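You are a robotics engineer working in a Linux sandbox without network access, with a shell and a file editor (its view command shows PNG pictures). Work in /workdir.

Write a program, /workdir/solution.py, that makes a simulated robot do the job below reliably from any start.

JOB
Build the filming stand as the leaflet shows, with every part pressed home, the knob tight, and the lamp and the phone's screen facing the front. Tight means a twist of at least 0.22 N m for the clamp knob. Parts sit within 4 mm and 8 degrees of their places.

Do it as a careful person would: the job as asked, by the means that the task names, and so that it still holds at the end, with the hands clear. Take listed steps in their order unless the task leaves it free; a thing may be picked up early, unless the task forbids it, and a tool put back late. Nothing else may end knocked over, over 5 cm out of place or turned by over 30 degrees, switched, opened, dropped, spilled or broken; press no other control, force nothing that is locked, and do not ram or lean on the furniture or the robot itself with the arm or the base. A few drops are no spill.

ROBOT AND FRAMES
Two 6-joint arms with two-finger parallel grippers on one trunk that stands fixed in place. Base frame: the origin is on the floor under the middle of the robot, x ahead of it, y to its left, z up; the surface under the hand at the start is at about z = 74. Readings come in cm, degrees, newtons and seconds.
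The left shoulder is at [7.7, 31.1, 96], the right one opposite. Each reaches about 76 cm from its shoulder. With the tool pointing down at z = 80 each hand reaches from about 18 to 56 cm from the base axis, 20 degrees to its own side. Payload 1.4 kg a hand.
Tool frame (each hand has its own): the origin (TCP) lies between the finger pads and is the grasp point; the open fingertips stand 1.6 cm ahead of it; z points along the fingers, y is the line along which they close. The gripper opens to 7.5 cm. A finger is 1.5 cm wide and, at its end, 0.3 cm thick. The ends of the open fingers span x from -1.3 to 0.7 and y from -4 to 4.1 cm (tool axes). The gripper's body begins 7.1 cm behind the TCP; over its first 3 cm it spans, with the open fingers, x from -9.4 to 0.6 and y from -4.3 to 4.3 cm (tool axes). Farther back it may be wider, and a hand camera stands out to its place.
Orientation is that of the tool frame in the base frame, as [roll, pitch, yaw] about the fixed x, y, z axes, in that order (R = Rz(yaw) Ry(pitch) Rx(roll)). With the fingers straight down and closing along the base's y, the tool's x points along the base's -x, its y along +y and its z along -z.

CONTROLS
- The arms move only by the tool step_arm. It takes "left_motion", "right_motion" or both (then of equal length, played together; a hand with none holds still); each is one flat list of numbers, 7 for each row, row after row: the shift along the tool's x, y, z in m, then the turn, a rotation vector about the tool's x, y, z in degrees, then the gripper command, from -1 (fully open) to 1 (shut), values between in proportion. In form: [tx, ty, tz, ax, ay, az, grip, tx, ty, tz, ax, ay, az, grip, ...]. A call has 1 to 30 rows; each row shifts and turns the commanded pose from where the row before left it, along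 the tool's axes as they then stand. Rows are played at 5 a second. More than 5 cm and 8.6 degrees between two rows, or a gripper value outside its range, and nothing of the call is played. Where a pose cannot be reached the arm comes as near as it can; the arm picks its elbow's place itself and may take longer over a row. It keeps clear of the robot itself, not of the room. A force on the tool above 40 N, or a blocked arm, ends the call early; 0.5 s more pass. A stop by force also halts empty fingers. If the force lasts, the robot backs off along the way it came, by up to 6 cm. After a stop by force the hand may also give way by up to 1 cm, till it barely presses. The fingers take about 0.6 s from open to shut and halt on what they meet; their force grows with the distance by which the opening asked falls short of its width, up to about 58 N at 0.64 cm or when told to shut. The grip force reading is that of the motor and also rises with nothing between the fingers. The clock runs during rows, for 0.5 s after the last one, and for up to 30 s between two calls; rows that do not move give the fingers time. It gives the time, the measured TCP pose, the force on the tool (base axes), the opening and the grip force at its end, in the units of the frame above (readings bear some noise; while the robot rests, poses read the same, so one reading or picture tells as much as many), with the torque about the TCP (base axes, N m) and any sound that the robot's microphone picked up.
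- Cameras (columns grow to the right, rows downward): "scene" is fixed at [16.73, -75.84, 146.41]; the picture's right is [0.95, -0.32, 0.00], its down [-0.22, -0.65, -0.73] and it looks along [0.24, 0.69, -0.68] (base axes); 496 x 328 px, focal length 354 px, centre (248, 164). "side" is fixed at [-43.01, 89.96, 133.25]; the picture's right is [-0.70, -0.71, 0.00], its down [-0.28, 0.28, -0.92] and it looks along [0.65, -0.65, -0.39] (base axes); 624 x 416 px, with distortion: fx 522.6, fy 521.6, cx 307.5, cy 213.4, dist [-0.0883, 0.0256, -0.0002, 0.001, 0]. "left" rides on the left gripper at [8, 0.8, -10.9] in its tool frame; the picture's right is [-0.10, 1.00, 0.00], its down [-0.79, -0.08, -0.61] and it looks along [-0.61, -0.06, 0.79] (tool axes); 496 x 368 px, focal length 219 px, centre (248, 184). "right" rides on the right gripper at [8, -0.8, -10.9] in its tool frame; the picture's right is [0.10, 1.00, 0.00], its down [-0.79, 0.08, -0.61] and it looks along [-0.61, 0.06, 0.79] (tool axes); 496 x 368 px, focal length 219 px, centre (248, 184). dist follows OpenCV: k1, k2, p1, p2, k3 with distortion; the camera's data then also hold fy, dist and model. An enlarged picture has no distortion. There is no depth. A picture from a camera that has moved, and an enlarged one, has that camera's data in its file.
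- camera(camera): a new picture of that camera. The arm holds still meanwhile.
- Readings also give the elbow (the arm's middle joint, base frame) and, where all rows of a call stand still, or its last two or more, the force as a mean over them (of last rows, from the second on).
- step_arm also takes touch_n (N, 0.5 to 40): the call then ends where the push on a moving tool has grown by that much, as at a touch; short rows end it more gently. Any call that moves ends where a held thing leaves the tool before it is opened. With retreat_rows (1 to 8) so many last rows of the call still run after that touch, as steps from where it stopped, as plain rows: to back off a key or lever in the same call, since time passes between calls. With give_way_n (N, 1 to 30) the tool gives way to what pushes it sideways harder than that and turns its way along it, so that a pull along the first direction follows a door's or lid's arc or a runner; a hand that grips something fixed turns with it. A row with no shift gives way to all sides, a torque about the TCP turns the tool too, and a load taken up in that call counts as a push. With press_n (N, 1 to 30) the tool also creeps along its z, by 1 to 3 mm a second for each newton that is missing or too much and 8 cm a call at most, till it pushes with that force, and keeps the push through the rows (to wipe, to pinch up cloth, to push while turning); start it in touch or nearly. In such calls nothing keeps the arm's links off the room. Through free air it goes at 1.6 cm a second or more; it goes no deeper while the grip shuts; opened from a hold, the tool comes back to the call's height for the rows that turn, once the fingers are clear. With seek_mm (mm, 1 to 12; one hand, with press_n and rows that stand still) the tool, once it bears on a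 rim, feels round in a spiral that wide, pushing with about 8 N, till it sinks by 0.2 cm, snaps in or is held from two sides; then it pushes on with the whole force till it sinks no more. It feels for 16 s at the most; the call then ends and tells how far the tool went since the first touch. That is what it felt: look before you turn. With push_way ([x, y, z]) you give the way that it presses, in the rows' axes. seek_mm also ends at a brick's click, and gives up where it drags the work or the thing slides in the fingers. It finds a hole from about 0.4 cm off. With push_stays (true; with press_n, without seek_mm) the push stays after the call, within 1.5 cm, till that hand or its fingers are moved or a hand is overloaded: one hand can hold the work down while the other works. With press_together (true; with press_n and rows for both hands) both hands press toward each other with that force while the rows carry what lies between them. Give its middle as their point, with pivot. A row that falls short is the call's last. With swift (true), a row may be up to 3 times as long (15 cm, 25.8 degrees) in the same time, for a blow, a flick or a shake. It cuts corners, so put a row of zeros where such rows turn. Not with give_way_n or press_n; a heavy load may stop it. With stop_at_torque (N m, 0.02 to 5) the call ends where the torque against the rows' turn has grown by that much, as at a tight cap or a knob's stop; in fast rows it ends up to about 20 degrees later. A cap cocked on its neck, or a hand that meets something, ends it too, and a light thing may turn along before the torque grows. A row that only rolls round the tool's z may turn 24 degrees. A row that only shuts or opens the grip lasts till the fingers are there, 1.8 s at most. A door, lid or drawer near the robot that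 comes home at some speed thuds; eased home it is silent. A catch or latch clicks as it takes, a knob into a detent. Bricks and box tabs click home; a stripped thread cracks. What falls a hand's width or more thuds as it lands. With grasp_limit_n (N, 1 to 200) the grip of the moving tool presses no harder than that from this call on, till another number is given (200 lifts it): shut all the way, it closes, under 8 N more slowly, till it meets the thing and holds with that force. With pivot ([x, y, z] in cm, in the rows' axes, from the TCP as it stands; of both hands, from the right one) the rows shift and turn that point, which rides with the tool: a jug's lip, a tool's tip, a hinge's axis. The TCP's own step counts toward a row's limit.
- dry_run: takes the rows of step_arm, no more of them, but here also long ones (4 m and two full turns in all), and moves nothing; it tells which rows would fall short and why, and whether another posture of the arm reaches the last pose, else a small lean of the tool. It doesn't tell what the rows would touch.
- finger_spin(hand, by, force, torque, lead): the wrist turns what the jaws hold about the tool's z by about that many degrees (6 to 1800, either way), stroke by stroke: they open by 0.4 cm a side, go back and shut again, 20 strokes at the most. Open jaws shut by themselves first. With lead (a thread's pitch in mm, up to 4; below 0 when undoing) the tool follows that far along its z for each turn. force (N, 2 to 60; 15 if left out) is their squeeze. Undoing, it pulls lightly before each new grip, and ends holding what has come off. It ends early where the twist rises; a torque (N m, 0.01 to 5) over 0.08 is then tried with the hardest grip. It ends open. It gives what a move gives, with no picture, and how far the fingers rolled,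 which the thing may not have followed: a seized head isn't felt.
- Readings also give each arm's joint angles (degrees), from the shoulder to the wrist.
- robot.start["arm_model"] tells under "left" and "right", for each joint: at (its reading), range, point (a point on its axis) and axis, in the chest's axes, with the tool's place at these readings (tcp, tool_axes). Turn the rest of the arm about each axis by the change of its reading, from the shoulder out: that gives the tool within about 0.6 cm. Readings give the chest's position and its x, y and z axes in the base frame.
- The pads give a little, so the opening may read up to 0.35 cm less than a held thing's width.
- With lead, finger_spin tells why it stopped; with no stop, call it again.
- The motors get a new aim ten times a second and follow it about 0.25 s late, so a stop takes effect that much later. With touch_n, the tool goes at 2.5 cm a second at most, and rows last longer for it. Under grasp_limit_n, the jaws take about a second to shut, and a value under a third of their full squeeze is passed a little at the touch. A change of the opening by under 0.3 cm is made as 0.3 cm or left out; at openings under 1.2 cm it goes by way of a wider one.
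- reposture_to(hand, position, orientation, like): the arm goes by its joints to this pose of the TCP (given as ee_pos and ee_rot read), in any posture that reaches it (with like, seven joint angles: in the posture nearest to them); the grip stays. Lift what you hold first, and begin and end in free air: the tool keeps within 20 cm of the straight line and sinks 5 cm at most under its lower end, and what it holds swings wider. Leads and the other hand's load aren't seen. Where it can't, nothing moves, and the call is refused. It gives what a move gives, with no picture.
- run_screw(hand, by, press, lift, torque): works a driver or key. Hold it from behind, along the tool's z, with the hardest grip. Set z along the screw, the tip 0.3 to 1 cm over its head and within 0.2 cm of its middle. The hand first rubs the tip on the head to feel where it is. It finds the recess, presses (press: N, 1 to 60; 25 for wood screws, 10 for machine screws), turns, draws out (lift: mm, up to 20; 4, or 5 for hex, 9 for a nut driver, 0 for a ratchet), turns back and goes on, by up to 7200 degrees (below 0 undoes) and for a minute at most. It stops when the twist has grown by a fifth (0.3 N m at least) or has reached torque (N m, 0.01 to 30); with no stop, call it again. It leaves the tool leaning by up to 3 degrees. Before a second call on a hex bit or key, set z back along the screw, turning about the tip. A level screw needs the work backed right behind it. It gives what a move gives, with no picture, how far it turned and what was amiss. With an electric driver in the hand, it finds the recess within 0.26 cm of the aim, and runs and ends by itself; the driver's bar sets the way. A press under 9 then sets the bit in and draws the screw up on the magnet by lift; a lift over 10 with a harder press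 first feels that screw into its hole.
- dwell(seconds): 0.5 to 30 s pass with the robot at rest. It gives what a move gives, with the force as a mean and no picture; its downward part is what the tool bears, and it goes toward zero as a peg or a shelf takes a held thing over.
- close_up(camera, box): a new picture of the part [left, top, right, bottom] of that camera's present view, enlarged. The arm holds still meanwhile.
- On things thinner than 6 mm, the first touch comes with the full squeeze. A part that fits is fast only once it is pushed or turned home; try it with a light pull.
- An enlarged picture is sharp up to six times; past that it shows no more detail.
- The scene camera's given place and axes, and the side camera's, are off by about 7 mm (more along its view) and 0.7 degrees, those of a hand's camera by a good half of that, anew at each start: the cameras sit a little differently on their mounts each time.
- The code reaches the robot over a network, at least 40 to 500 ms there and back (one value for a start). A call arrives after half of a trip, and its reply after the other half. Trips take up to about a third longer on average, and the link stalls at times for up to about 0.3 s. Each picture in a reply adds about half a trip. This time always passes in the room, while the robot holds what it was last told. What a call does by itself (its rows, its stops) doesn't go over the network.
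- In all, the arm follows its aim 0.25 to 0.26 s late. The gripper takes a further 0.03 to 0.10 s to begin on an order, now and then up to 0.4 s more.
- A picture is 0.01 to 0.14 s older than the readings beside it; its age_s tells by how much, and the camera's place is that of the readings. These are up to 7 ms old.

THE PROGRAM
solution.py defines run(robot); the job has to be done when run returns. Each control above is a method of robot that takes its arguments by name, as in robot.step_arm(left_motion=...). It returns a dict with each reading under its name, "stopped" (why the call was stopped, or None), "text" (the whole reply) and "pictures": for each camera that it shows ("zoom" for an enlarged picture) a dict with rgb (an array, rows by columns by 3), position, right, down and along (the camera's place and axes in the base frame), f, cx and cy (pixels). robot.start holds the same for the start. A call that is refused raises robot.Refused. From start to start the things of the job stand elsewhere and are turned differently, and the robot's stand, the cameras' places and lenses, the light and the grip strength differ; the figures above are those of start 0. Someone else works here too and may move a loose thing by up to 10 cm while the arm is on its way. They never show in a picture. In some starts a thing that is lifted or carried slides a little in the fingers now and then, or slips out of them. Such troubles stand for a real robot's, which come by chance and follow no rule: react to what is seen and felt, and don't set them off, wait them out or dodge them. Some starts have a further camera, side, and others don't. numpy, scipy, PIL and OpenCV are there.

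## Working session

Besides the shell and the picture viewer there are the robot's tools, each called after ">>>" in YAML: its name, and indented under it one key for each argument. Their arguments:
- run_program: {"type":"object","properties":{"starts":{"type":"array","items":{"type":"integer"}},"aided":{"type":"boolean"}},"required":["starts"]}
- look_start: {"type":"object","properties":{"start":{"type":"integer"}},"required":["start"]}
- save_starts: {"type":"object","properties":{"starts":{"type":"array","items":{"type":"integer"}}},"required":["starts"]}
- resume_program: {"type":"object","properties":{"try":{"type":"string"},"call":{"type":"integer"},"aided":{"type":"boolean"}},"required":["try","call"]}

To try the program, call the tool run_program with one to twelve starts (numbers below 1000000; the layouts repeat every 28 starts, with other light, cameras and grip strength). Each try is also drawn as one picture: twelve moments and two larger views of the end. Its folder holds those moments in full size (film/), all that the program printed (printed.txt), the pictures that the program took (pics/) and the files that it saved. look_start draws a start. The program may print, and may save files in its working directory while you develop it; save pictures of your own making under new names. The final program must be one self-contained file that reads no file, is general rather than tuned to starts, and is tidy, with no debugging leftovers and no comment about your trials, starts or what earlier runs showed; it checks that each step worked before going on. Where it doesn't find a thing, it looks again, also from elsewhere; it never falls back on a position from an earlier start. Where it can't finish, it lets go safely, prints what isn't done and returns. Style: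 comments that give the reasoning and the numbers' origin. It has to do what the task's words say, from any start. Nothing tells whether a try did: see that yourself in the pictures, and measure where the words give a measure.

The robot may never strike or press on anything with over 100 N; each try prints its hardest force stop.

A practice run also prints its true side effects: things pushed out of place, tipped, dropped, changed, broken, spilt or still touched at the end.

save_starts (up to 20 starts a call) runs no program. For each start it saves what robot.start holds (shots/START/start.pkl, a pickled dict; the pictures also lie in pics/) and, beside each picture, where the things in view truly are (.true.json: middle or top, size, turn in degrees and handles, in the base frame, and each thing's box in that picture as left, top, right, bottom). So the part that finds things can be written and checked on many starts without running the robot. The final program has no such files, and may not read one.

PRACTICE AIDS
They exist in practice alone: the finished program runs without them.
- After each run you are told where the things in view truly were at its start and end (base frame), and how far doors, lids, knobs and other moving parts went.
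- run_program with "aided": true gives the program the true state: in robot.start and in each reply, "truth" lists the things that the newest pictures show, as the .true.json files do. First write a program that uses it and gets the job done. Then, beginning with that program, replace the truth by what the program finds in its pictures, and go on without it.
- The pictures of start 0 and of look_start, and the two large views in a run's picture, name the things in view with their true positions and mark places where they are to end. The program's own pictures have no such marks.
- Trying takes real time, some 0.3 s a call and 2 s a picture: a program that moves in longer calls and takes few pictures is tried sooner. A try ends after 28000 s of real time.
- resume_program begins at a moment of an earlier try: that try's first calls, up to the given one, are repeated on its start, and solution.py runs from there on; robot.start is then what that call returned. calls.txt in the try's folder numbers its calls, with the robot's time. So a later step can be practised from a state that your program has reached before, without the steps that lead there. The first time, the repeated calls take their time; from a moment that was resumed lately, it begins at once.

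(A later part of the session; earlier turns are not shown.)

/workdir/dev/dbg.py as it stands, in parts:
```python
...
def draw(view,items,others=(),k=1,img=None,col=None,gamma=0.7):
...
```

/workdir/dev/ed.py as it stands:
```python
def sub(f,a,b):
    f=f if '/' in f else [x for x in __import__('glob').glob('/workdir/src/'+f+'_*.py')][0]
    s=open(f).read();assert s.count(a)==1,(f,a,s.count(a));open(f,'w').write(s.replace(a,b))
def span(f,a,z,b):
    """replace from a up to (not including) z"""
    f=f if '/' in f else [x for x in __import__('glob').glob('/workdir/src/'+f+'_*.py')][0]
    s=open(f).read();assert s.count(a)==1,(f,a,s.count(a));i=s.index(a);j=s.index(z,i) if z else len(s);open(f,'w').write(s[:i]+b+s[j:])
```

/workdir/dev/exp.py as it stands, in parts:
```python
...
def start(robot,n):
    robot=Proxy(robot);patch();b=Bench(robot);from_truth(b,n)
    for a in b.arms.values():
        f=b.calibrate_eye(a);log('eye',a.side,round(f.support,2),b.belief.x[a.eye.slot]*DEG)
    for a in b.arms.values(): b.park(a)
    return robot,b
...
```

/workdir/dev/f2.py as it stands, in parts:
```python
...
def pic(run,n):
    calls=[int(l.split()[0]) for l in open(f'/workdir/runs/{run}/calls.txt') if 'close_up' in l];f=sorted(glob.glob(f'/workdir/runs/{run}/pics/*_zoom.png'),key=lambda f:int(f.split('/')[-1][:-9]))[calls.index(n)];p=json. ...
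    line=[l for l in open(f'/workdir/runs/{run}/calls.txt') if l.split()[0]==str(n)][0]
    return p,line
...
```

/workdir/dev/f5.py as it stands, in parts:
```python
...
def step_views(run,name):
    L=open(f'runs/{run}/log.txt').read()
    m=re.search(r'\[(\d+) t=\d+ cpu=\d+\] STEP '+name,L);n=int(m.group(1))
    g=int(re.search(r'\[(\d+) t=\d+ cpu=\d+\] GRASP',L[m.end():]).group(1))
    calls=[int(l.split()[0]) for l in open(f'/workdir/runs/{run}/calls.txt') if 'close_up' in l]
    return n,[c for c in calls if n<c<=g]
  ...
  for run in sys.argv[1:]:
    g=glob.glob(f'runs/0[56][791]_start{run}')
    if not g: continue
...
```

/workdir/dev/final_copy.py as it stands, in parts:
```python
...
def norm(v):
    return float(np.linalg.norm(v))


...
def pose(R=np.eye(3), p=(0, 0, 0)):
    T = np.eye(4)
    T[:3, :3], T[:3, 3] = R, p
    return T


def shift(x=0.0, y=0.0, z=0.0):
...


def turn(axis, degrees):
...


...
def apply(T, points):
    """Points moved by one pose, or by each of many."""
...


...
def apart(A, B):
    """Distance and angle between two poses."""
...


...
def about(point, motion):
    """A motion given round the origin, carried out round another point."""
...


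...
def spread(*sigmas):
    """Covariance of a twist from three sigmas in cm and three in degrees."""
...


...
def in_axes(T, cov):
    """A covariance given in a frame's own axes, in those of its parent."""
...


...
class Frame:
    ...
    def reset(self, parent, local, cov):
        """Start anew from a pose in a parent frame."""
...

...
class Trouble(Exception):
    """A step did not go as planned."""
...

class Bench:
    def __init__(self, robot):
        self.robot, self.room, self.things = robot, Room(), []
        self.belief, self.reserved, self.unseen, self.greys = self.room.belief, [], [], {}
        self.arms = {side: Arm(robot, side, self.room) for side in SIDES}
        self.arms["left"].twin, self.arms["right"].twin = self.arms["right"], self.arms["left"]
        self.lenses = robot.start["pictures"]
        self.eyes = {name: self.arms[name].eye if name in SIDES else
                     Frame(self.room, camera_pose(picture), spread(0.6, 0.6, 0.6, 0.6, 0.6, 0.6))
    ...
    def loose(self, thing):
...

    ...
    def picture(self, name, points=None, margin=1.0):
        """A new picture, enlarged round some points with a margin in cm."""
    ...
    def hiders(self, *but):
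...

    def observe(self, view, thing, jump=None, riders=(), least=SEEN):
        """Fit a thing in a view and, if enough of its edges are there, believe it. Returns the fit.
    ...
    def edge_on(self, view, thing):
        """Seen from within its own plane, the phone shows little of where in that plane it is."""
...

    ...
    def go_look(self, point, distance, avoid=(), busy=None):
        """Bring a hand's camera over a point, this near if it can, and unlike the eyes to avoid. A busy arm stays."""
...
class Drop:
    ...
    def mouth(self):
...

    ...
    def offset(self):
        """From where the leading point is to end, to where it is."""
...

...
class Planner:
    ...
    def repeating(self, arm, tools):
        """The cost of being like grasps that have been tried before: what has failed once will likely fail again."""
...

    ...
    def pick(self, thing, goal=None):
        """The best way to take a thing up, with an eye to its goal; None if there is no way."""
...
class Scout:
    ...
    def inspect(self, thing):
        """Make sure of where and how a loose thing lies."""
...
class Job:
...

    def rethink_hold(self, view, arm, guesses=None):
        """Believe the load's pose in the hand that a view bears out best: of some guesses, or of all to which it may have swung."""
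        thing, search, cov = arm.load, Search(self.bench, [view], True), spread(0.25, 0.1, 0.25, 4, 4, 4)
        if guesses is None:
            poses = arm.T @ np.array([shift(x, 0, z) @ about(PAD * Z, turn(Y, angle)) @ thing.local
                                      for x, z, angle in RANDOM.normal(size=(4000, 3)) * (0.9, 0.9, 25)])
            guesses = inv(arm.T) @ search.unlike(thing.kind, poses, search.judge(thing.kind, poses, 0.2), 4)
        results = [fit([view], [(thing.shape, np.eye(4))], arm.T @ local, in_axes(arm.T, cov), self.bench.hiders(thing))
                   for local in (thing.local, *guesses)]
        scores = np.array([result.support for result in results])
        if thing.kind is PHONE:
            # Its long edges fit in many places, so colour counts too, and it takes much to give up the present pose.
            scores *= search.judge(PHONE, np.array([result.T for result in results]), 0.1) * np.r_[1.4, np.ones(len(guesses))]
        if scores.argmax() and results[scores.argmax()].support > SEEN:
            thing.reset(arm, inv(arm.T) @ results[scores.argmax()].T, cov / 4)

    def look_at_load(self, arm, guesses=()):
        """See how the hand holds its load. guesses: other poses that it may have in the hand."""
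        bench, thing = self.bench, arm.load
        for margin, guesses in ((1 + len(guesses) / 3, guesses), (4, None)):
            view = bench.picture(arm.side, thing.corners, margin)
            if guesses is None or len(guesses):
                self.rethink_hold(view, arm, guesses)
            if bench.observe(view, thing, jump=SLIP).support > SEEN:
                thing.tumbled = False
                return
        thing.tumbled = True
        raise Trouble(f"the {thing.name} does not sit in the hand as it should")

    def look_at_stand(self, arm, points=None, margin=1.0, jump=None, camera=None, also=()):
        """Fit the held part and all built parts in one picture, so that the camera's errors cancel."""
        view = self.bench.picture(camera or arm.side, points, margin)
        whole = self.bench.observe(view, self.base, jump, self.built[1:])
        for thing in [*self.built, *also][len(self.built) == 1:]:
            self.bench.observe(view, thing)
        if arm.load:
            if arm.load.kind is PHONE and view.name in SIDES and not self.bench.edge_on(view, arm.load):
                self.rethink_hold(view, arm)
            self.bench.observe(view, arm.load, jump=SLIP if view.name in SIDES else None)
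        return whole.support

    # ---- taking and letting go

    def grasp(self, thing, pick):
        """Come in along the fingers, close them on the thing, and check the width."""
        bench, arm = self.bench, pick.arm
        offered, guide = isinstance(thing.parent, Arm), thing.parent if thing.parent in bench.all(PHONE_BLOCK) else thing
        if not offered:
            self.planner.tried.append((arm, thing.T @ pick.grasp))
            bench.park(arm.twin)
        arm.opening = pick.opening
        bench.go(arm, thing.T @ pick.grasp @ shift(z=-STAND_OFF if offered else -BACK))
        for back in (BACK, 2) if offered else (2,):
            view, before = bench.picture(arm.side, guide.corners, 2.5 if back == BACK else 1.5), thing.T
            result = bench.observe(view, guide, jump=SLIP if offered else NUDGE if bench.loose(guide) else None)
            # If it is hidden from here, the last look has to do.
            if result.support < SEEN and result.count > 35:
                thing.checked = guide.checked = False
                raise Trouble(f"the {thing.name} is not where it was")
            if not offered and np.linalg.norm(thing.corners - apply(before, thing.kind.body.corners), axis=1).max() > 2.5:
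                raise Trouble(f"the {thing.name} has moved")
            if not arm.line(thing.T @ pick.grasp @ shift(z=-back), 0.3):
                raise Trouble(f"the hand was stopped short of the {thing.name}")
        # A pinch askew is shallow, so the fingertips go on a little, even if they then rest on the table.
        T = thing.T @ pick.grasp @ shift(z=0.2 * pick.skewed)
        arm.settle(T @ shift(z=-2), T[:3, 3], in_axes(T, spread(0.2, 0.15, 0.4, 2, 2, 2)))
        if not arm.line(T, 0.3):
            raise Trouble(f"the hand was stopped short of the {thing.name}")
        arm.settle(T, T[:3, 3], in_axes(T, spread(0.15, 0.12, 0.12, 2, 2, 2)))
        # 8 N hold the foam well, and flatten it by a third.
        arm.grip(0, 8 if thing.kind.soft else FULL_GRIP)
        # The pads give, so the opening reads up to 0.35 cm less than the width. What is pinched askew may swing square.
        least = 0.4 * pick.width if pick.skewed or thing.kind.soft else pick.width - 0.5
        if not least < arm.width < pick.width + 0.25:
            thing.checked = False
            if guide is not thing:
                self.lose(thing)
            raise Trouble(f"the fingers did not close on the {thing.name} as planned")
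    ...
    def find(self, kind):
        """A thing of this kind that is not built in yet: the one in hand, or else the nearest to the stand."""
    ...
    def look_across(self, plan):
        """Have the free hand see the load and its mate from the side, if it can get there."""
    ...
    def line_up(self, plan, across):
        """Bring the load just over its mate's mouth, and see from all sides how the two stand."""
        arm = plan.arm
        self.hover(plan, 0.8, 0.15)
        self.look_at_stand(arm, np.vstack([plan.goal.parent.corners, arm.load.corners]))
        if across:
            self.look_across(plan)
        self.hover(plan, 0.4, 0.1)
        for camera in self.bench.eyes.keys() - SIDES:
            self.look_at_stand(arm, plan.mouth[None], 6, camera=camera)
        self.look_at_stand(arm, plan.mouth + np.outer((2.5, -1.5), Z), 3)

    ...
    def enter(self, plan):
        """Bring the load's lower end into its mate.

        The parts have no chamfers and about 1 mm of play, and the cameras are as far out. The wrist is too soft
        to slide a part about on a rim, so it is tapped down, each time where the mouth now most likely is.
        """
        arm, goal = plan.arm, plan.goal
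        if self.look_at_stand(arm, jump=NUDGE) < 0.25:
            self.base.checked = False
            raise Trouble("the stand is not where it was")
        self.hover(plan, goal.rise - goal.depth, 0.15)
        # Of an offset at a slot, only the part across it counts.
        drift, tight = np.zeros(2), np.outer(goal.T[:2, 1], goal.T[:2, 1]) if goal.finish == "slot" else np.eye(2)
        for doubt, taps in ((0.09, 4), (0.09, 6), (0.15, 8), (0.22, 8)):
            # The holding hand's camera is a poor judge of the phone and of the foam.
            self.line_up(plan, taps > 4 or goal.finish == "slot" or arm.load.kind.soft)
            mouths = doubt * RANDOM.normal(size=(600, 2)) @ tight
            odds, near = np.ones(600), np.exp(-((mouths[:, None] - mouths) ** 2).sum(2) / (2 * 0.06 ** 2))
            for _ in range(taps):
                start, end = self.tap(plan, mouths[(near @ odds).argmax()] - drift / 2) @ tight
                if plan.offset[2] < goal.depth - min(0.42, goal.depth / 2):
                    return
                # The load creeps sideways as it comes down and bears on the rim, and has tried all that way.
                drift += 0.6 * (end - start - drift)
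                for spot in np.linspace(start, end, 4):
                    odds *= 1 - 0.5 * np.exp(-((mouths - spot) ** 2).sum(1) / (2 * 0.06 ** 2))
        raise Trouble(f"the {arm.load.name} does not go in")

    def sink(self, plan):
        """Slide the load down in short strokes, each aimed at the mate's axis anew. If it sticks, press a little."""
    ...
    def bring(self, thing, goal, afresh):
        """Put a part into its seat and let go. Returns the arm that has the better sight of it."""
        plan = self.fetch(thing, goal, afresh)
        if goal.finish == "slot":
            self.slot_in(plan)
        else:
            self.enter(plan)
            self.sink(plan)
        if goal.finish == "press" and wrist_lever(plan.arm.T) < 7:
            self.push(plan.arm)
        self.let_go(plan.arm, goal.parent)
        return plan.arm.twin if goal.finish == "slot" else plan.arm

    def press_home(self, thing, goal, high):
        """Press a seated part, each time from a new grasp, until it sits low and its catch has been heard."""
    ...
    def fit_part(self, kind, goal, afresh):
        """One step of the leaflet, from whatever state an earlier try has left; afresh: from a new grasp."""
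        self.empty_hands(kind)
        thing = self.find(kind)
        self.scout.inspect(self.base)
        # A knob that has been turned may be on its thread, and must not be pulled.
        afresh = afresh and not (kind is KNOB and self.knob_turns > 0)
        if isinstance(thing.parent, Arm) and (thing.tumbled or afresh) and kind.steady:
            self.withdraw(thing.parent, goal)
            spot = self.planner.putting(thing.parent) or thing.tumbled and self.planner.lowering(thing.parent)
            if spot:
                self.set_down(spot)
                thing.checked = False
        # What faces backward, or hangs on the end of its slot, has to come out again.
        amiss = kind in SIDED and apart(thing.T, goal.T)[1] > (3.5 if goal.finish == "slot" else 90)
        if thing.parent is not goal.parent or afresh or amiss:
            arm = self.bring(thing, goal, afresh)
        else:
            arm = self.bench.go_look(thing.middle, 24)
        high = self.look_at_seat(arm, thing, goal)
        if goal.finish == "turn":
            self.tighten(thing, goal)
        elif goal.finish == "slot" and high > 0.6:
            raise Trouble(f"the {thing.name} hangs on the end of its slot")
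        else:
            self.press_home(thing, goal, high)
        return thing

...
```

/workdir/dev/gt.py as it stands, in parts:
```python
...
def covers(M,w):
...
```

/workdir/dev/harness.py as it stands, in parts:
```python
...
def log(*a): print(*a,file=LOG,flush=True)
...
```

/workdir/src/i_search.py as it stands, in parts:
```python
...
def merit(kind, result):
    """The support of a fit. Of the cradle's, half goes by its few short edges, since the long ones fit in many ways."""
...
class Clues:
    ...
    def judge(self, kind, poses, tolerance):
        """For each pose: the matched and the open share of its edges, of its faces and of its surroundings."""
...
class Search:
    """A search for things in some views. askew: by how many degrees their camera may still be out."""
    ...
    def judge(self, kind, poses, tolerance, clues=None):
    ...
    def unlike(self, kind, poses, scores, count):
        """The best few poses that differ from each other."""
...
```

```bash
cd /workdir; grep -n "stand is not where" -B16 runs/061_start222/log.txt | cut -c1-150 | grep -v settle | head -40;  grep -n "stand is not where" -A14 runs/061_start222/log.txt | cut -c1-150 | grep -v settle | head -16; sed -n 1,200p dev/aid.py | grep -n "def \|log(" | cut -c1-200 | head -70
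```

```text
1078-  o249 [922] cradle sup 0.31 n 99 d [-0.01 -0.01  0.03  0.05 -0.04 -0.07] 
1079-  rethink cradle left [0. 0. 0. 0. 0. 0.] pad [ 1.32 -0.41  3.71]
1080-  o250 [923] cradle sup 0.45 n 65 d [ 0.02 -0.08 -0.14 -1.39  0.12  0.01] 
1081-[923 t=1777 cpu=172] FIT left cost 8.1 slant 63 short 0.0
1082-  o251 [924] base sup 0.00 n 0 d [0. 0. 0. 0. 0. 0.] 
1083-  o251 [924] base sup 0.00 n 0 d [0. 0. 0. 0. 0. 0.] 
1084-  o251 [924] shutter remote sup 0.00 n 0 d [0. 0. 0. 0. 0. 0.] 
1085-  o251 [924] column sup 0.00 n 0 d [0. 0. 0. 0. 0. 0.] 
1086-  o251 [924] sleeve sup 0.00 n 0 d [0. 0. 0. 0. 0. 0.] 
1087-  o251 [924] short arm sup 0.00 n 0 d [0. 0. 0. 0. 0. 0.] 
1088-  o251 [924] sleeve sup 0.00 n 0 d [0. 0. 0. 0. 0. 0.] 
1089-  o251 [924] long arm sup 0.00 n 0 d [0. 0. 0. 0. 0. 0.] 
1090-  o251 [924] sleeve sup 0.00 n 0 d [0. 0. 0. 0. 0. 0.] 
1091-  o251 [924] medium arm sup 0.00 n 0 d [0. 0. 0. 0. 0. 0.] 
1092-  o251 [924] clamp knob sup 0.00 n 0 d [0. 0. 0. 0. 0. 0.] 
1093-  o251 [924] cradle sup 0.46 n 65 d [ 0.01 -0.   -0.01  0.04  0.06  0.06] 
1094:[924 t=1777 cpu=172] SAYS Trying again: the stand is not where it was.
1094:[924 t=1777 cpu=172] SAYS Trying again: the stand is not where it was.
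1095-CHECKPOINT 925 cradle
1096-[925 t=1779 cpu=172] STEP cradle 
1097-  o252 [930] base sup 0.65 n 250 d [ 0.17  0.09 -0.02  0.05 -0.09 -0.25] 
1098-  notfound base 0.08
1099-  o253 [934] base sup 0.59 n 202 d [-0.02  0.01  0.02  0.07 -0.06 -0.28] 
1100-  notfound base 0.05
1101-[934 t=1810 cpu=173] SEEK base
1102-  notfound base 0.10
1103-  notfound base 0.10
1104-  adopt base 0.21 clear [38.3 13.6 76.5] tilt 0 14 views
1105-  o257 [964] base sup 0.59 n 206 d [-0.09  0.06 -0.1   0.11  0.07 -0.24] 
1106-  notfound base 0.04
1107-  o258 [968] base sup 0.63 n 262 d [ 0.05  0.05 -0.12  0.03  0.02 -0.08] 
1108-  notfound base 0.07
6:def wrap(cls,name,before=None,after=None):
8:    def g(self,*a,**k):
14:def hooks(robot):
16:    wrap(Job,'grasp',lambda j,th,p:log(now(j),'GRASP',th.name,p.arm.side,f'cost {p.cost:.1f} slant {sl(th.T@p.grasp)}','skew'*p.skewed,'at',th.middle.round(1),'grip',p.grasp[:3,3]),
17:         lambda j,r,th,p:log('  width',p.arm.width,'want',p.width,'off',between(th.T@p.grasp,p.arm.T)*DEG))
18:    wrap(Job,'take',None,lambda j,r,th,p:log('  in hand',between(inv(p.grasp),th.local)*DEG))
19:    st=lambda tag:(lambda j,r,p:log(' ',now(j),tag,'off',between(p.T,p.arm.load.T)*DEG,'h %.2f'%p.offset[2]))
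20:    wrap(k_job.Planner,'direct',None,lambda p,r,arm,g:log('  direct %.1f'%r.cost))
22:    def hov(j,r,p,*a,**k): j._h=p.offset
24:    def tapped(j,r,p,aside,*a):
25:        d=between(p.T,p.arm.load.T)*DEG;log(f'  tap[{j.robot.n}] aim',np.array(aside),'hover',j._h[:2],'land',p.offset[:2],'h %.2f'%(p.offset[2]-p.goal.depth),'rot',d[3:].round(1))
27:    wrap(Job,'enter',lambda j,p:log(now(j),'FIT',p.arm.side,f'cost {p.cost:.1f} slant {sl(p.tool_at(0))} short {p.short:.1f}'))
28:    wrap(Job,'look_at_seat',None,lambda j,r,arm,th,g:log(' ',now(j),'left high %.2f'%r,truth_of(j.robot,th) or ''))
29:    wrap(Job,'drag',None,lambda j,r,base,p,path:log(' ',now(j),'dragged off',between(path[-1],base.T)*DEG))
30:    wrap(Job,'set_down',lambda j,p:log(now(j),'PUT',p.T[:3,3]))
31:    wrap(Job,'push',None,lambda j,r,arm,**k:log(' ',now(j),'push snap',j.robot.open_catches<=0,'lever %.1f'%wrist_lever(arm.T)))
32:    wrap(Job,'fit_part',lambda j,k,g,a:(save(j,j.robot,k.name),log(now(j),'STEP',k.name,'afresh'*a)),None)
33:    wrap(Job,'move_base',lambda j:(save(j,j.robot,'base'),log(now(j),'STEP base')),None)
34:    wrap(Job,'look_over',lambda j:(save(j,j.robot,'over'),log(now(j),'STEP over')),lambda j,r:log(now(j),'WRONG',r,{t.name[:5]:round(t.local[2,3]-g.local[2,3],2) for t,g in j.done.values()}))
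35:    wrap(Search,'adopt',None,lambda s,r,k,res,*a:log('  adopt',k.name,f'{res.score:.2f}','clear'*int(res.clear),r.middle.round(1),'tilt %d'%sl(r.T@turn(X,180)),len(s.clues),'views'))
36:    wrap(Search,'collect',None,lambda s,r,*a:log(' ',now(),'collected; missing',[k.name for k in r]))
37:    wrap(Scout,'look_for',None,lambda s,r,th,*a:r.score>.12 or log('  notfound',th.name,f'{r.score:.2f}'))
39:    wrap(Scout,'seek',lambda s,th:log(now(),'SEEK',th.name))
40:    wrap(Job,'twist',None,lambda j,r,arm,k,*a:log(' ',now(j),'twist',round(r[0]),r[1],'turns %.2f'%j.knob_turns,'z %.2f'%(k.local[2,3]-14)))
41:    wrap(Job,'rethink_hold',lambda j,v,arm,*a:setattr(j,'_l',arm.load.local),lambda j,r,v,arm,*a:log('  rethink',arm.load.name,v.name,between(j._l,arm.load.local)*DEG,'pad',apply(inv(arm.load.local
42:    wrap(Scout,'face_phone',None,lambda s,r,p:log('  faced',p.middle,round(heading(p.T[:,0]))))
43:    def pr(*a):
44:        builtins.print(*a);log(now(),'SAYS',*a)
45:        if sys.exc_info()[0] and not issubclass(sys.exc_info()[0],Trouble): log(traceback.format_exc())
47:def stop(*a): raise SystemExit
48:def main(robot,survey_only=False):
61:    except Exception: log(traceback.format_exc())
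```

```bash
cd /workdir; sed -n 20,150p src/f_arm.py
```

```text
class NoWay(Trouble):
    """An arm cannot get somewhere, and has not set out."""


def camera_pose(picture):
    u, _, v = np.linalg.svd(np.array([picture["right"], picture["down"], picture["along"]]).T)
    return pose(u @ v, picture["position"])


class Link:
    """The robot, with an ear for catches: they snap as they take, and pop as they let go."""

    def __init__(self, robot):
        self.robot, self.start, self.Refused, self.open_catches = robot, robot.start, robot.Refused, 0

    def call(self, control, **arguments):
        reply = getattr(self.robot, control)(**arguments)
        heard = str(reply.get("heard"))
        self.open_catches += heard.count("pop") - heard.count("snap")
        return reply


class Arm:
    """Also the frame of its tool. Joint angles are always those that the motors read."""

    def __init__(self, robot, side, room):
        self.robot, self.side, self.belief = robot, side, room.belief
        self.offsets = self.belief.add(np.diag([0.45, 0.5, 0.45, 2.3, 1.9, 2.5]) ** 2)
        self.flex = self.belief.add(np.diag(0.3 * FLEX + 0.01) ** 2)
        self.wobble = self.belief.add(WOBBLE)
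        self.root = Frame(room, shift(*foot(side)) @ turn(Y, -0.7), spread(1.0, 0.3, 0.4, 0.4, 0.6, 0.1))
        self.load, self.opening, self.slack = None, WIDEST, np.zeros(6)
        self._key = self._frames = None  # the last true frames, and what they were reckoned from
        self.q = inverse(self._read_pose(robot.start), side)
        self.take(robot.start)
        self.mount = inv(self._read_pose(robot.start)) @ camera_pose(robot.start["pictures"][side])
        self.eye = Frame(self, self.mount, spread(0.4, 0.3, 0.45, 0.3, 0.3, 0.3))
        self.aim = None  # the commanded joint angles, while they are known
        self.twin = None  # the other arm

    # ---- where the arm truly is

    def _weight(self, q):
        return gravity_torques(chain(q, self.side), self.load.kind.mass if self.load else 0.0)

    def _error(self, q):
        x = self.belief.x
        return x[self.offsets] + x[self.wobble] + (FLEX + x[self.flex]) * self._weight(q) - self.slack

    def frames(self, q):
        return self.root.T @ shift(*-foot(self.side)) @ chain(q + self._error(q), self.side)

    def joints(self, T, rough=False):
        """The readings at which the tool truly has this pose (or each of many)."""
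        q = inverse(shift(*foot(self.side)) @ inv(self.root.T) @ T, self.side)
        return q - (self.belief.x[self.offsets] if rough else self._error(q))

    @property
    def T(self):
        key = self.q.tobytes(), self.slack.tobytes(), self.belief.x[:self.root.slot.stop].tobytes(), self.load
        if self._key != key:
            self._key, self._frames = key, self.frames(self.q)
        return self._frames[6]

    def jacobian(self, point):
        H, J = self.root.jacobian(point), joint_twists(self.frames(self.q), point)
        H[:, self.offsets], H[:, self.wobble], H[:, self.flex] = J, J, J * self._weight(self.q)
        return H

    # ---- readings

    def _read_pose(self, reply):
        return euler_pose(reply[self.side + "_ee_pos"], reply[self.side + "_ee_rot"])

    def take(self, reply, way=()):
        self.reply, self.width = reply, reply[self.side + "_width"]
        self.moved_to(self._read_pose(reply), way)

    def moved_to(self, read_pose, way=()):
        """Note new readings; the way there tells on which side of its backlash each joint lies."""
        q = inverse(read_pose, self.side)
        self.slack = np.clip(self.slack + q - self.q, -BACKLASH, BACKLASH)
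        for passed in way:
            self.slack = np.where(np.abs(q - passed) > 0.8, BACKLASH * np.sign(q - passed), self.slack)
        self.belief.fade(self.wobble, math.exp(-norm(q - self.q) / 40), WOBBLE)
        self.q = q

    # ---- commands

    def resync(self):
        """Make the command known again, and free of any push, by commanding the pose that is read."""
        T = forward(self.rest(self.q), self.side)
        try:
            self.take(self.robot.call("reposture_to", hand=self.side, position=T[:3, 3].tolist(), orientation=euler_angles(T).tolist()))
            self.aim = inverse(T, self.side)
        except self.robot.Refused:
            self.aim = self.rest(self.q)

    def rest(self, q, force=(0, 0, 0)):
        """The command under which the arm stays at q, bears its load and exerts a force at the TCP."""
        frames = chain(q, self.side)
        weight = 9.81 * self.load.kind.mass if self.load else 0.0
        return q + torques(frames, frames[..., 6, :3, 3], np.asarray(force) + weight * Z) / STIFFNESS

    def friction(self, q):
        """The stretch that keeps each joint sliding; it grows by an eighth of the joint's load."""
        return FRICTION + np.abs(self._weight(q)) / 8 / STIFFNESS

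    def play(self, aims, **options):
        """Command these joint angles, one row each. False if the robot stopped short."""
        if self.aim is None:
            self.resync()
        poses = forward(np.vstack([self.aim, aims]), self.side)
        steps = []
        for A, B in zip(poses, poses[1:]):
            far, angle = apart(A, B)
            between_rows = slide(A, B, max(1, math.ceil(max(far / 4.8, angle / 8.3))))
            steps += list(inv(between_rows[:-1]) @ between_rows[1:])
        grip = 1 - 2 * self.opening / WIDEST
        rows = [[*D[:3, 3] / 100, *np.degrees(rotvec(D[:3, :3])), grip] for D in steps]
        way = [self.q] + list(aims[:-3])
        for first in range(0, len(rows), 30):
            reply = self.robot.call("step_arm", **{self.side + "_motion": np.ravel(rows[first:first + 30]).tolist()}, **options)
            self.take(reply, way if first + 30 >= len(rows) else ())
            short = reply["stopped"] or any("out of reach" in key for key in reply)
            self.aim = None if short else np.array(aims[-1])
            if reply["stopped"]:
                # A stop resets the commands of both arms.
                self.twin.aim = None
            if self.load and self.width < 0.4:
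                self.aim = None
```

```bash
cd /workdir; sed -n 6,27p dev/aid.py | cut -c1-260 | grep -n "st(" ; cat > /tmp/t.py <<'EOF'
import re,glob,collections
D=collections.defaultdict(list)
for f in sorted(glob.glob('/workdir/runs/0[56]*/log.txt')):
    if int(f.split('/')[-2][:3])<53: continue
    k=None;sl=0;last=None
    for l in open(f):
        m=re.search(r'STEP (\w+)',l)
        if m:
            k=m[1]
            if k in('short','long','medium'): sl={'short':1,'long':2,'medium':3}[k]
            if k=='sleeve': k='sleeve%d'%(sl+1)
        m=re.search(r'\] (?:sunk|sink).* h (-?[\d.]+)',l)
        if m: last=[float(m[1]),f.split('/')[-2][-3:],''];D[k].append(last)
        if last and 'SAYS Trying' in l and not last[2]: last[2]='!'+l.split('again:')[1].strip()[-22:]
        if 'STEP' in l: last=None
for k,v in D.items():
    v.sort(reverse=True);print(k,len(v),' '.join('%.2f(%s%s)'%tuple(x) for x in v[:7]))
EOF
./py /tmp/t.py
```

```text
16:    wrap(Job,'sink',None,st('sink'))
phone 30 1.50(208!s not lie in its slot.) 1.41(208!s not lie in its slot.) 0.70(208!s not lie in its slot.) 0.68(208!s not lie in its slot.) 0.63(208!s not lie in its slot.) 0.54(208!s not lie in its slot.) 0.44(204)
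windscreen 21 1.44(213!reen does not go home.) 0.62(204) 0.25(t84) 0.21(134) 0.20(209) 0.19(223) 0.17(206)
shutter 28 0.28(223) 0.26(200) 0.16(222) 0.16(215) 0.15(201) 0.13(203) 0.11(213)
column 27 1.34(200) 0.29(116) 0.25(201) 0.23(223) 0.23(214) 0.21(121) 0.20(203)
sleeve1 27 9.94(129) 9.64(201) 9.33(221) 9.13(219) 5.50(122) 4.75(214) 4.46(212)
short 27 7.87(223) 3.45(134) 2.87(219) 2.72(211) 2.44(212) 0.87(222) 0.84(202)
sleeve2 27 1.08(121) 1.06(122) 1.03(214) 1.01(201) 0.99(219) 0.97(221) 0.96(218)
long 27 3.27(200) 0.24(201) 0.20(209) 0.20(205) 0.17(223) 0.17(210) 0.14(219)
sleeve3 27 2.60(221!e is not where it was.) 0.24(208) 0.20(222) 0.16(223) 0.16(200) 0.15(219) 0.13(202)
medium 26 0.17(203) 0.13(129) 0.12(214) 0.11(209) 0.10(213) 0.09(202) 0.08(116)
clamp 26 0.71(201) 0.70(215) 0.67(212) 0.65(219) 0.65(135) 0.64(211) 0.64(121)
cradle 24 0.75(220!e is not where it was.) 0.52(129) 0.48(205) 0.41(213) 0.39(201) 0.39(122) 0.38(223)
lamp 24 0.70(200) 0.57(215) 0.54(203) 0.46(212) 0.41(134) 0.37(202) 0.28(122)
microphone 21 0.25(223) 0.25(204) 0.25(201) 0.24(215) 0.24(202) 0.24(116) 0.23(214)
```

```bash
cd /workdir; cat > /tmp/e2.py <<'EOF'
from ed import *
span('k','    def rethink_hold(','    def look_at_load(','''    def rethink_hold(self, view, arm, guesses=None):
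        """Believe the load's pose in the hand that a view bears out best: of some guesses, or of all to which it may have swung."""
        thing, search, cov = arm.load, Search(self.bench, [view], True), spread(0.25, 0.1, 0.25, 4, 4, 4)
        far_flung = guesses is None or thing.kind in (PHONE, CRADLE)
        if guesses is None:
            poses = arm.T @ np.array([shift(x, 0, z) @ about(PAD * Z, turn(Y, angle)) @ thing.local
                                      for x, z, angle in RANDOM.normal(size=(4000, 3)) * (0.9, 0.9, 25)])
            guesses = inv(arm.T) @ search.unlike(thing.kind, poses, search.judge(thing.kind, poses, 0.2), 4)
        guesses = [thing.local, *guesses, *(thing.local @ ROLLS[1:] if thing.kind is CRADLE else ())]
        results = [fit([view], [(thing.shape, np.eye(4))], arm.T @ local, in_axes(arm.T, cov), self.bench.hiders(thing)) for local in guesses]
        scores = np.array([merit(thing.kind, result) for result in results])
        if far_flung:
            # Some edges fit in many places, so colour counts too, and it takes much to give up the present pose.
            scores *= search.judge(thing.kind, np.array([result.T for result in results]), 0.1)
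            scores[0] *= 1.4
        if scores.argmax() and results[scores.argmax()].support > SEEN:
            thing.reset(arm, inv(arm.T) @ results[scores.argmax()].T, cov / 4)

''')
sub('k','''            if guesses is None or len(guesses):
                self.rethink_hold(view, arm, guesses)''','''            if guesses is None or len(guesses) or thing.kind is CRADLE:
                self.rethink_hold(view, arm, guesses)''')
span('k','    def look_at_stand(','    # ---- taking','''    def look_at_stand(self, arm, points=None, margin=1.0, jump=None, camera=None, also=()):
        """Fit all built parts and the held one in one picture, so that the camera's errors cancel. Returns both fits."""
        bench, load = self.bench, arm.load
        view = bench.picture(camera or arm.side, points, margin)
        whole = bench.observe(view, self.base, jump, self.built[1:])
        for thing in [*self.built, *also][len(self.built) == 1:]:
            bench.observe(view, thing)
        if not load:
            return whole, None
        telling = view.name in SIDES and not bench.edge_on(view, load)
        if telling and load.kind is PHONE:
            self.rethink_hold(view, arm)
        held = bench.observe(view, load, jump=SLIP if telling else None)
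        if telling and view.name != arm.side and belied(held) and whole.support > SEEN:
            self.rethink_hold(view, arm)
            held = bench.observe(view, load)
        return whole, held

    def find_stand(self):
        """Make sure of where the stand is: it is sought ever more widely round its last place, and at last anywhere."""
        eyes = []
        for doubt in (1, 4, 16):
            if not self.base.checked:
                arm = self.bench.go_look(apply(self.base.T, (*SOCKET, 6)), 32, eyes)
                eyes.append(arm.eye.T[:3, 3])
                self.base.checked = self.look_at_stand(arm, jump=doubt * NUDGE)[0].support > 0.45
        self.scout.inspect(self.base)

''')
sub('k','''        if not offered:
            self.planner.tried.append((arm, thing.T @ pick.grasp))
''','''        first_try = not offered and not np.any(self.planner.repeating(arm, (thing.T @ pick.grasp)[None]))
        if not offered:
            self.planner.tried.append((arm, thing.T @ pick.grasp))
''')
sub('k','''            result = bench.observe(view, guide, jump=SLIP if offered else NUDGE if bench.loose(guide) else None)
            # If it is hidden from here, the last look has to do.
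            if result.support < SEEN and result.count > 35:
''','''            result = bench.observe(view, guide, jump=SLIP if offered else NUDGE if bench.loose(guide) else None)
            if offered and (belied(result) or thing.kind is CRADLE):
                self.rethink_hold(view, thing.parent, None if belied(result) else ())
            # If it is hidden from here, the last look has to do.
            if belied(result) or offered and apart(before, thing.T)[1] > 45:
''')
sub('k','''        # 8 N hold the foam''','''        # At full stretch, a hand may fall short; another grasp then does better than a bare pinch.
        if first_try and apart(arm.T, T)[0] > 0.9:
            raise Trouble(f"the hand does not get to the {thing.name}")
        # 8 N hold the foam''')
sub('k','''        for camera in self.bench.eyes.keys() - SIDES:
            self.look_at_stand(arm, plan.mouth[None], 6, camera=camera)
''','''        fits = [self.look_at_stand(arm, plan.mouth[None], 6, camera=camera)[1] for camera in self.bench.eyes.keys() - SIDES]
        if not across and any(map(belied, fits)) and max(held.support for held in fits) < SEEN:
            return self.line_up(plan, True)
''')
sub('k','''self.look_at_stand(arm, jump=NUDGE) < 0.25:''','''self.look_at_stand(arm, jump=NUDGE)[0].support < 0.25:''')
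sub('k','''            self.enter(plan)
            self.sink(plan)
''','''            self.enter(plan)
            self.sink(plan)
            # What stops so soon may only be caught on the rim, and would fall if it were let go.
            if goal.finish != "turn" and plan.offset[2] > max(plan.short + 0.5, goal.depth - 2.2):
                self.look_across(plan)
                if norm(plan.offset[:2]) > 0.4 or plan.offset[2] > goal.depth - 0.3 or plan.arm.load.T[2, 2] < 0.97:
                    raise Trouble(f"the {thing.name} is caught on the rim")
''')
sub('k','''        thing = self.find(kind)
        self.scout.inspect(self.base)
''','''        thing = self.find(kind)
        self.find_stand()
''')
sub('g','''class Bench:''','''def belied(result):
    """Whether a picture tells against a fit: enough of the thing should show, and too little of that does."""
    return result.count > 35 and result.support < SEEN


class Bench:''')
EOF
./py /tmp/e2.py
cat > dev/f6.py <<'EOF'
# in-hand views of the cradle: global search, then the four rolls
from f5 import *
out=[]
for run in sys.argv[1:]:
    run=glob.glob(f'runs/0[56][791]_start{run}')[0].split('/')[1]
    L=open(f'runs/{run}/log.txt').read();m=re.search(r'\[(\d+) t=\d+ cpu=\d+\] STEP cradle',L);n=int(m[1]);L=L[m.end():];L=L[:re.search(r'STEP lamp|$',L).start()]
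    j=cp(run,n);b=j.bench;th=b.all(CRADLE)[0]
    for m in list(re.finditer(r'GRASP cradle (\w+) .*?grip \[([^\]]*)\].*?width ([\d.]+).*?\[(\d+)\] cradle sup ([\d.]+)[^\[]*\[[^\]]*\] *\n +in hand',L,re.S))[:2]:
        side,c=m[1],int(m[4]);arm=b.arms[side];arm.width=float(m[3]);p,_=pic(run,c)
        v=b.view(side,p);v.balls=[];v.covers=v.covers[list(b.arms).index(side):][:1];th.reset(arm,np.eye(4),SEATED);arm.load=th
        s=Search(b,[v],True);gx=float(m[2].split()[0]);N=6000
        P=arm.T@np.array([shift(x,0,z+PAD)@turn(Y,a)@turn(X,r)@shift(-gx*f,0,-2.4) for x,z,a,r,f in zip(RANDOM.normal(size=N)*.7,RANDOM.normal(size=N)*.7,RANDOM.uniform(0,360,N),RANDOM.integers(4,size=N)*90,RANDOM.choice([1,-1],N))])
        cov=in_axes(arm.T,spread(0.25,0.1,0.25,4,4,4))
        F=lambda T:fit([v],[(CRADLE.shape,np.eye(4))],T,cov,b.hiders(th))
        sc=lambda f:merit(CRADLE,f)*s.judge(CRADLE,f.T[None],.1)[0]
        best=max((F(T) for T in s.unlike(CRADLE,P,s.judge(CRADLE,P,.25),10)),key=sc)
        R=[F(T) for T in best.T@ROLLS]
        print(run,side,c,'was',m[5],' | '.join('%.2f %.2f n%d %.3f'%(f.support,f.crosswise,f.count,sc(f)) for f in R),flush=True)
        img=cv2.resize(draw(v,[(CRADLE.shape,best.T)],[]),(320,238));cv2.putText(img,f'{run[-3:]} {c}',(5,20),0,.6,(255,255,0),2);out.append(img);arm.load=None
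while len(out)%5: out.append(0*out[0])
cv2.imwrite('v/a.png',np.vstack([np.hstack(out[i:i+5]) for i in range(0,len(out),5)])[...,::-1])
EOF
time ./py dev/f6.py 200 201 202 203 205 206 210 211 214 215 218 220 222 2>&1 | tail -30
```

```text
057_start200 right 840 was 0.73 0.73 0.72 n398 0.180 | 0.60 0.46 n131 0.067 | 0.73 0.62 n171 0.083 | 0.70 0.67 n116 0.105
057_start201 right 780 was 0.87 0.88 0.68 n121 0.299 | 0.58 0.16 n157 0.118 | 0.83 0.30 n230 0.229 | 0.34 0.22 n317 0.053
057_start201 left 797 was 0.80 0.68 0.58 n213 0.264 | 0.69 0.35 n173 0.224 | 0.80 0.64 n387 0.351 | 0.58 0.63 n299 0.253
057_start202 right 670 was 0.77 0.76 0.63 n345 0.157 | 0.69 0.42 n181 0.081 | 0.67 0.48 n171 0.098 | 0.66 0.40 n151 0.131
057_start203 right 702 was 0.75 0.75 0.77 n193 0.319 | 0.62 0.14 n147 0.133 | 0.70 0.34 n127 0.103 | 0.38 0.25 n256 0.059
057_start203 left 719 was 0.72 0.57 0.13 n289 0.162 | 0.62 0.37 n142 0.144 | 0.70 0.24 n300 0.130 | 0.64 0.38 n123 0.126
057_start205 right 702 was 0.71 0.41 0.20 n177 0.086 | 0.30 0.20 n235 0.038 | 0.43 0.13 n115 0.037 | 0.49 0.29 n160 0.104
057_start205 right 724 was 0.88 0.88 0.86 n135 0.382 | 0.27 0.20 n370 0.040 | 0.73 0.26 n134 0.141 | 0.66 0.17 n207 0.098
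057_start206 right 685 was 0.78 0.77 0.70 n119 0.264 | 0.34 0.34 n292 0.064 | 0.78 0.71 n118 0.265 | 0.53 0.26 n176 0.115
057_start206 left 702 was 0.87 0.87 0.68 n389 0.365 | 0.69 0.54 n141 0.221 | 0.79 0.54 n219 0.290 | 0.68 0.58 n148 0.159
059_start210 right 697 was 0.86 0.60 0.07 n134 0.065 | 0.64 0.00 n62 0.057 | 0.51 0.00 n217 0.045 | 0.77 0.22 n150 0.066
059_start211 right 758 was 0.90 0.90 0.83 n121 0.431 | 0.17 0.26 n357 0.026 | 0.73 0.26 n121 0.206 | 0.62 0.06 n193 0.113
059_start211 left 778 was 0.75 0.75 0.45 n373 0.131 | 0.76 0.19 n320 0.100 | 0.70 0.18 n223 0.147 | 0.74 0.25 n182 0.114
059_start214 right 650 was 0.89 0.48 0.28 n59 0.120 | 0.44 0.15 n57 0.030 | 0.45 0.27 n56 0.099 | 0.47 0.26 n57 0.042
059_start214 left 668 was 0.79 0.73 0.19 n166 0.188 | 0.73 0.18 n149 0.134 | 0.78 0.35 n293 0.160 | 0.70 0.18 n115 0.143
059_start215 right 746 was 0.84 0.82 0.64 n124 0.204 | 0.28 0.33 n364 0.036 | 0.71 0.30 n119 0.118 | 0.62 0.11 n170 0.068
059_start215 left 763 was 0.72 0.52 0.45 n160 0.140 | 0.55 0.59 n128 0.153 | 0.60 0.36 n356 0.059 | 0.53 0.55 n137 0.066
061_start218 right 752 was 0.78 0.62 0.77 n112 0.158 | 0.68 0.58 n233 0.139 | 0.62 0.72 n110 0.068 | 0.78 0.73 n322 0.126
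061_start220 right 623 was 0.82 0.85 0.63 n151 0.205 | 0.33 0.15 n266 0.035 | 0.69 0.22 n116 0.124 | 0.54 0.10 n132 0.067
061_start222 right 792 was 0.71 0.64 0.68 n118 0.190 | 0.69 0.60 n347 0.199 | 0.62 0.61 n121 0.097 | 0.64 0.57 n172 0.156
061_start222 left 834 was 0.75 0.53 0.23 n171 0.129 | 0.68 0.46 n51 0.114 | 0.47 0.07 n97 0.067 | 0.74 0.60 n93 0.166
real	0m10.857s
user	0m10.719s
sys	0m0.108s
```

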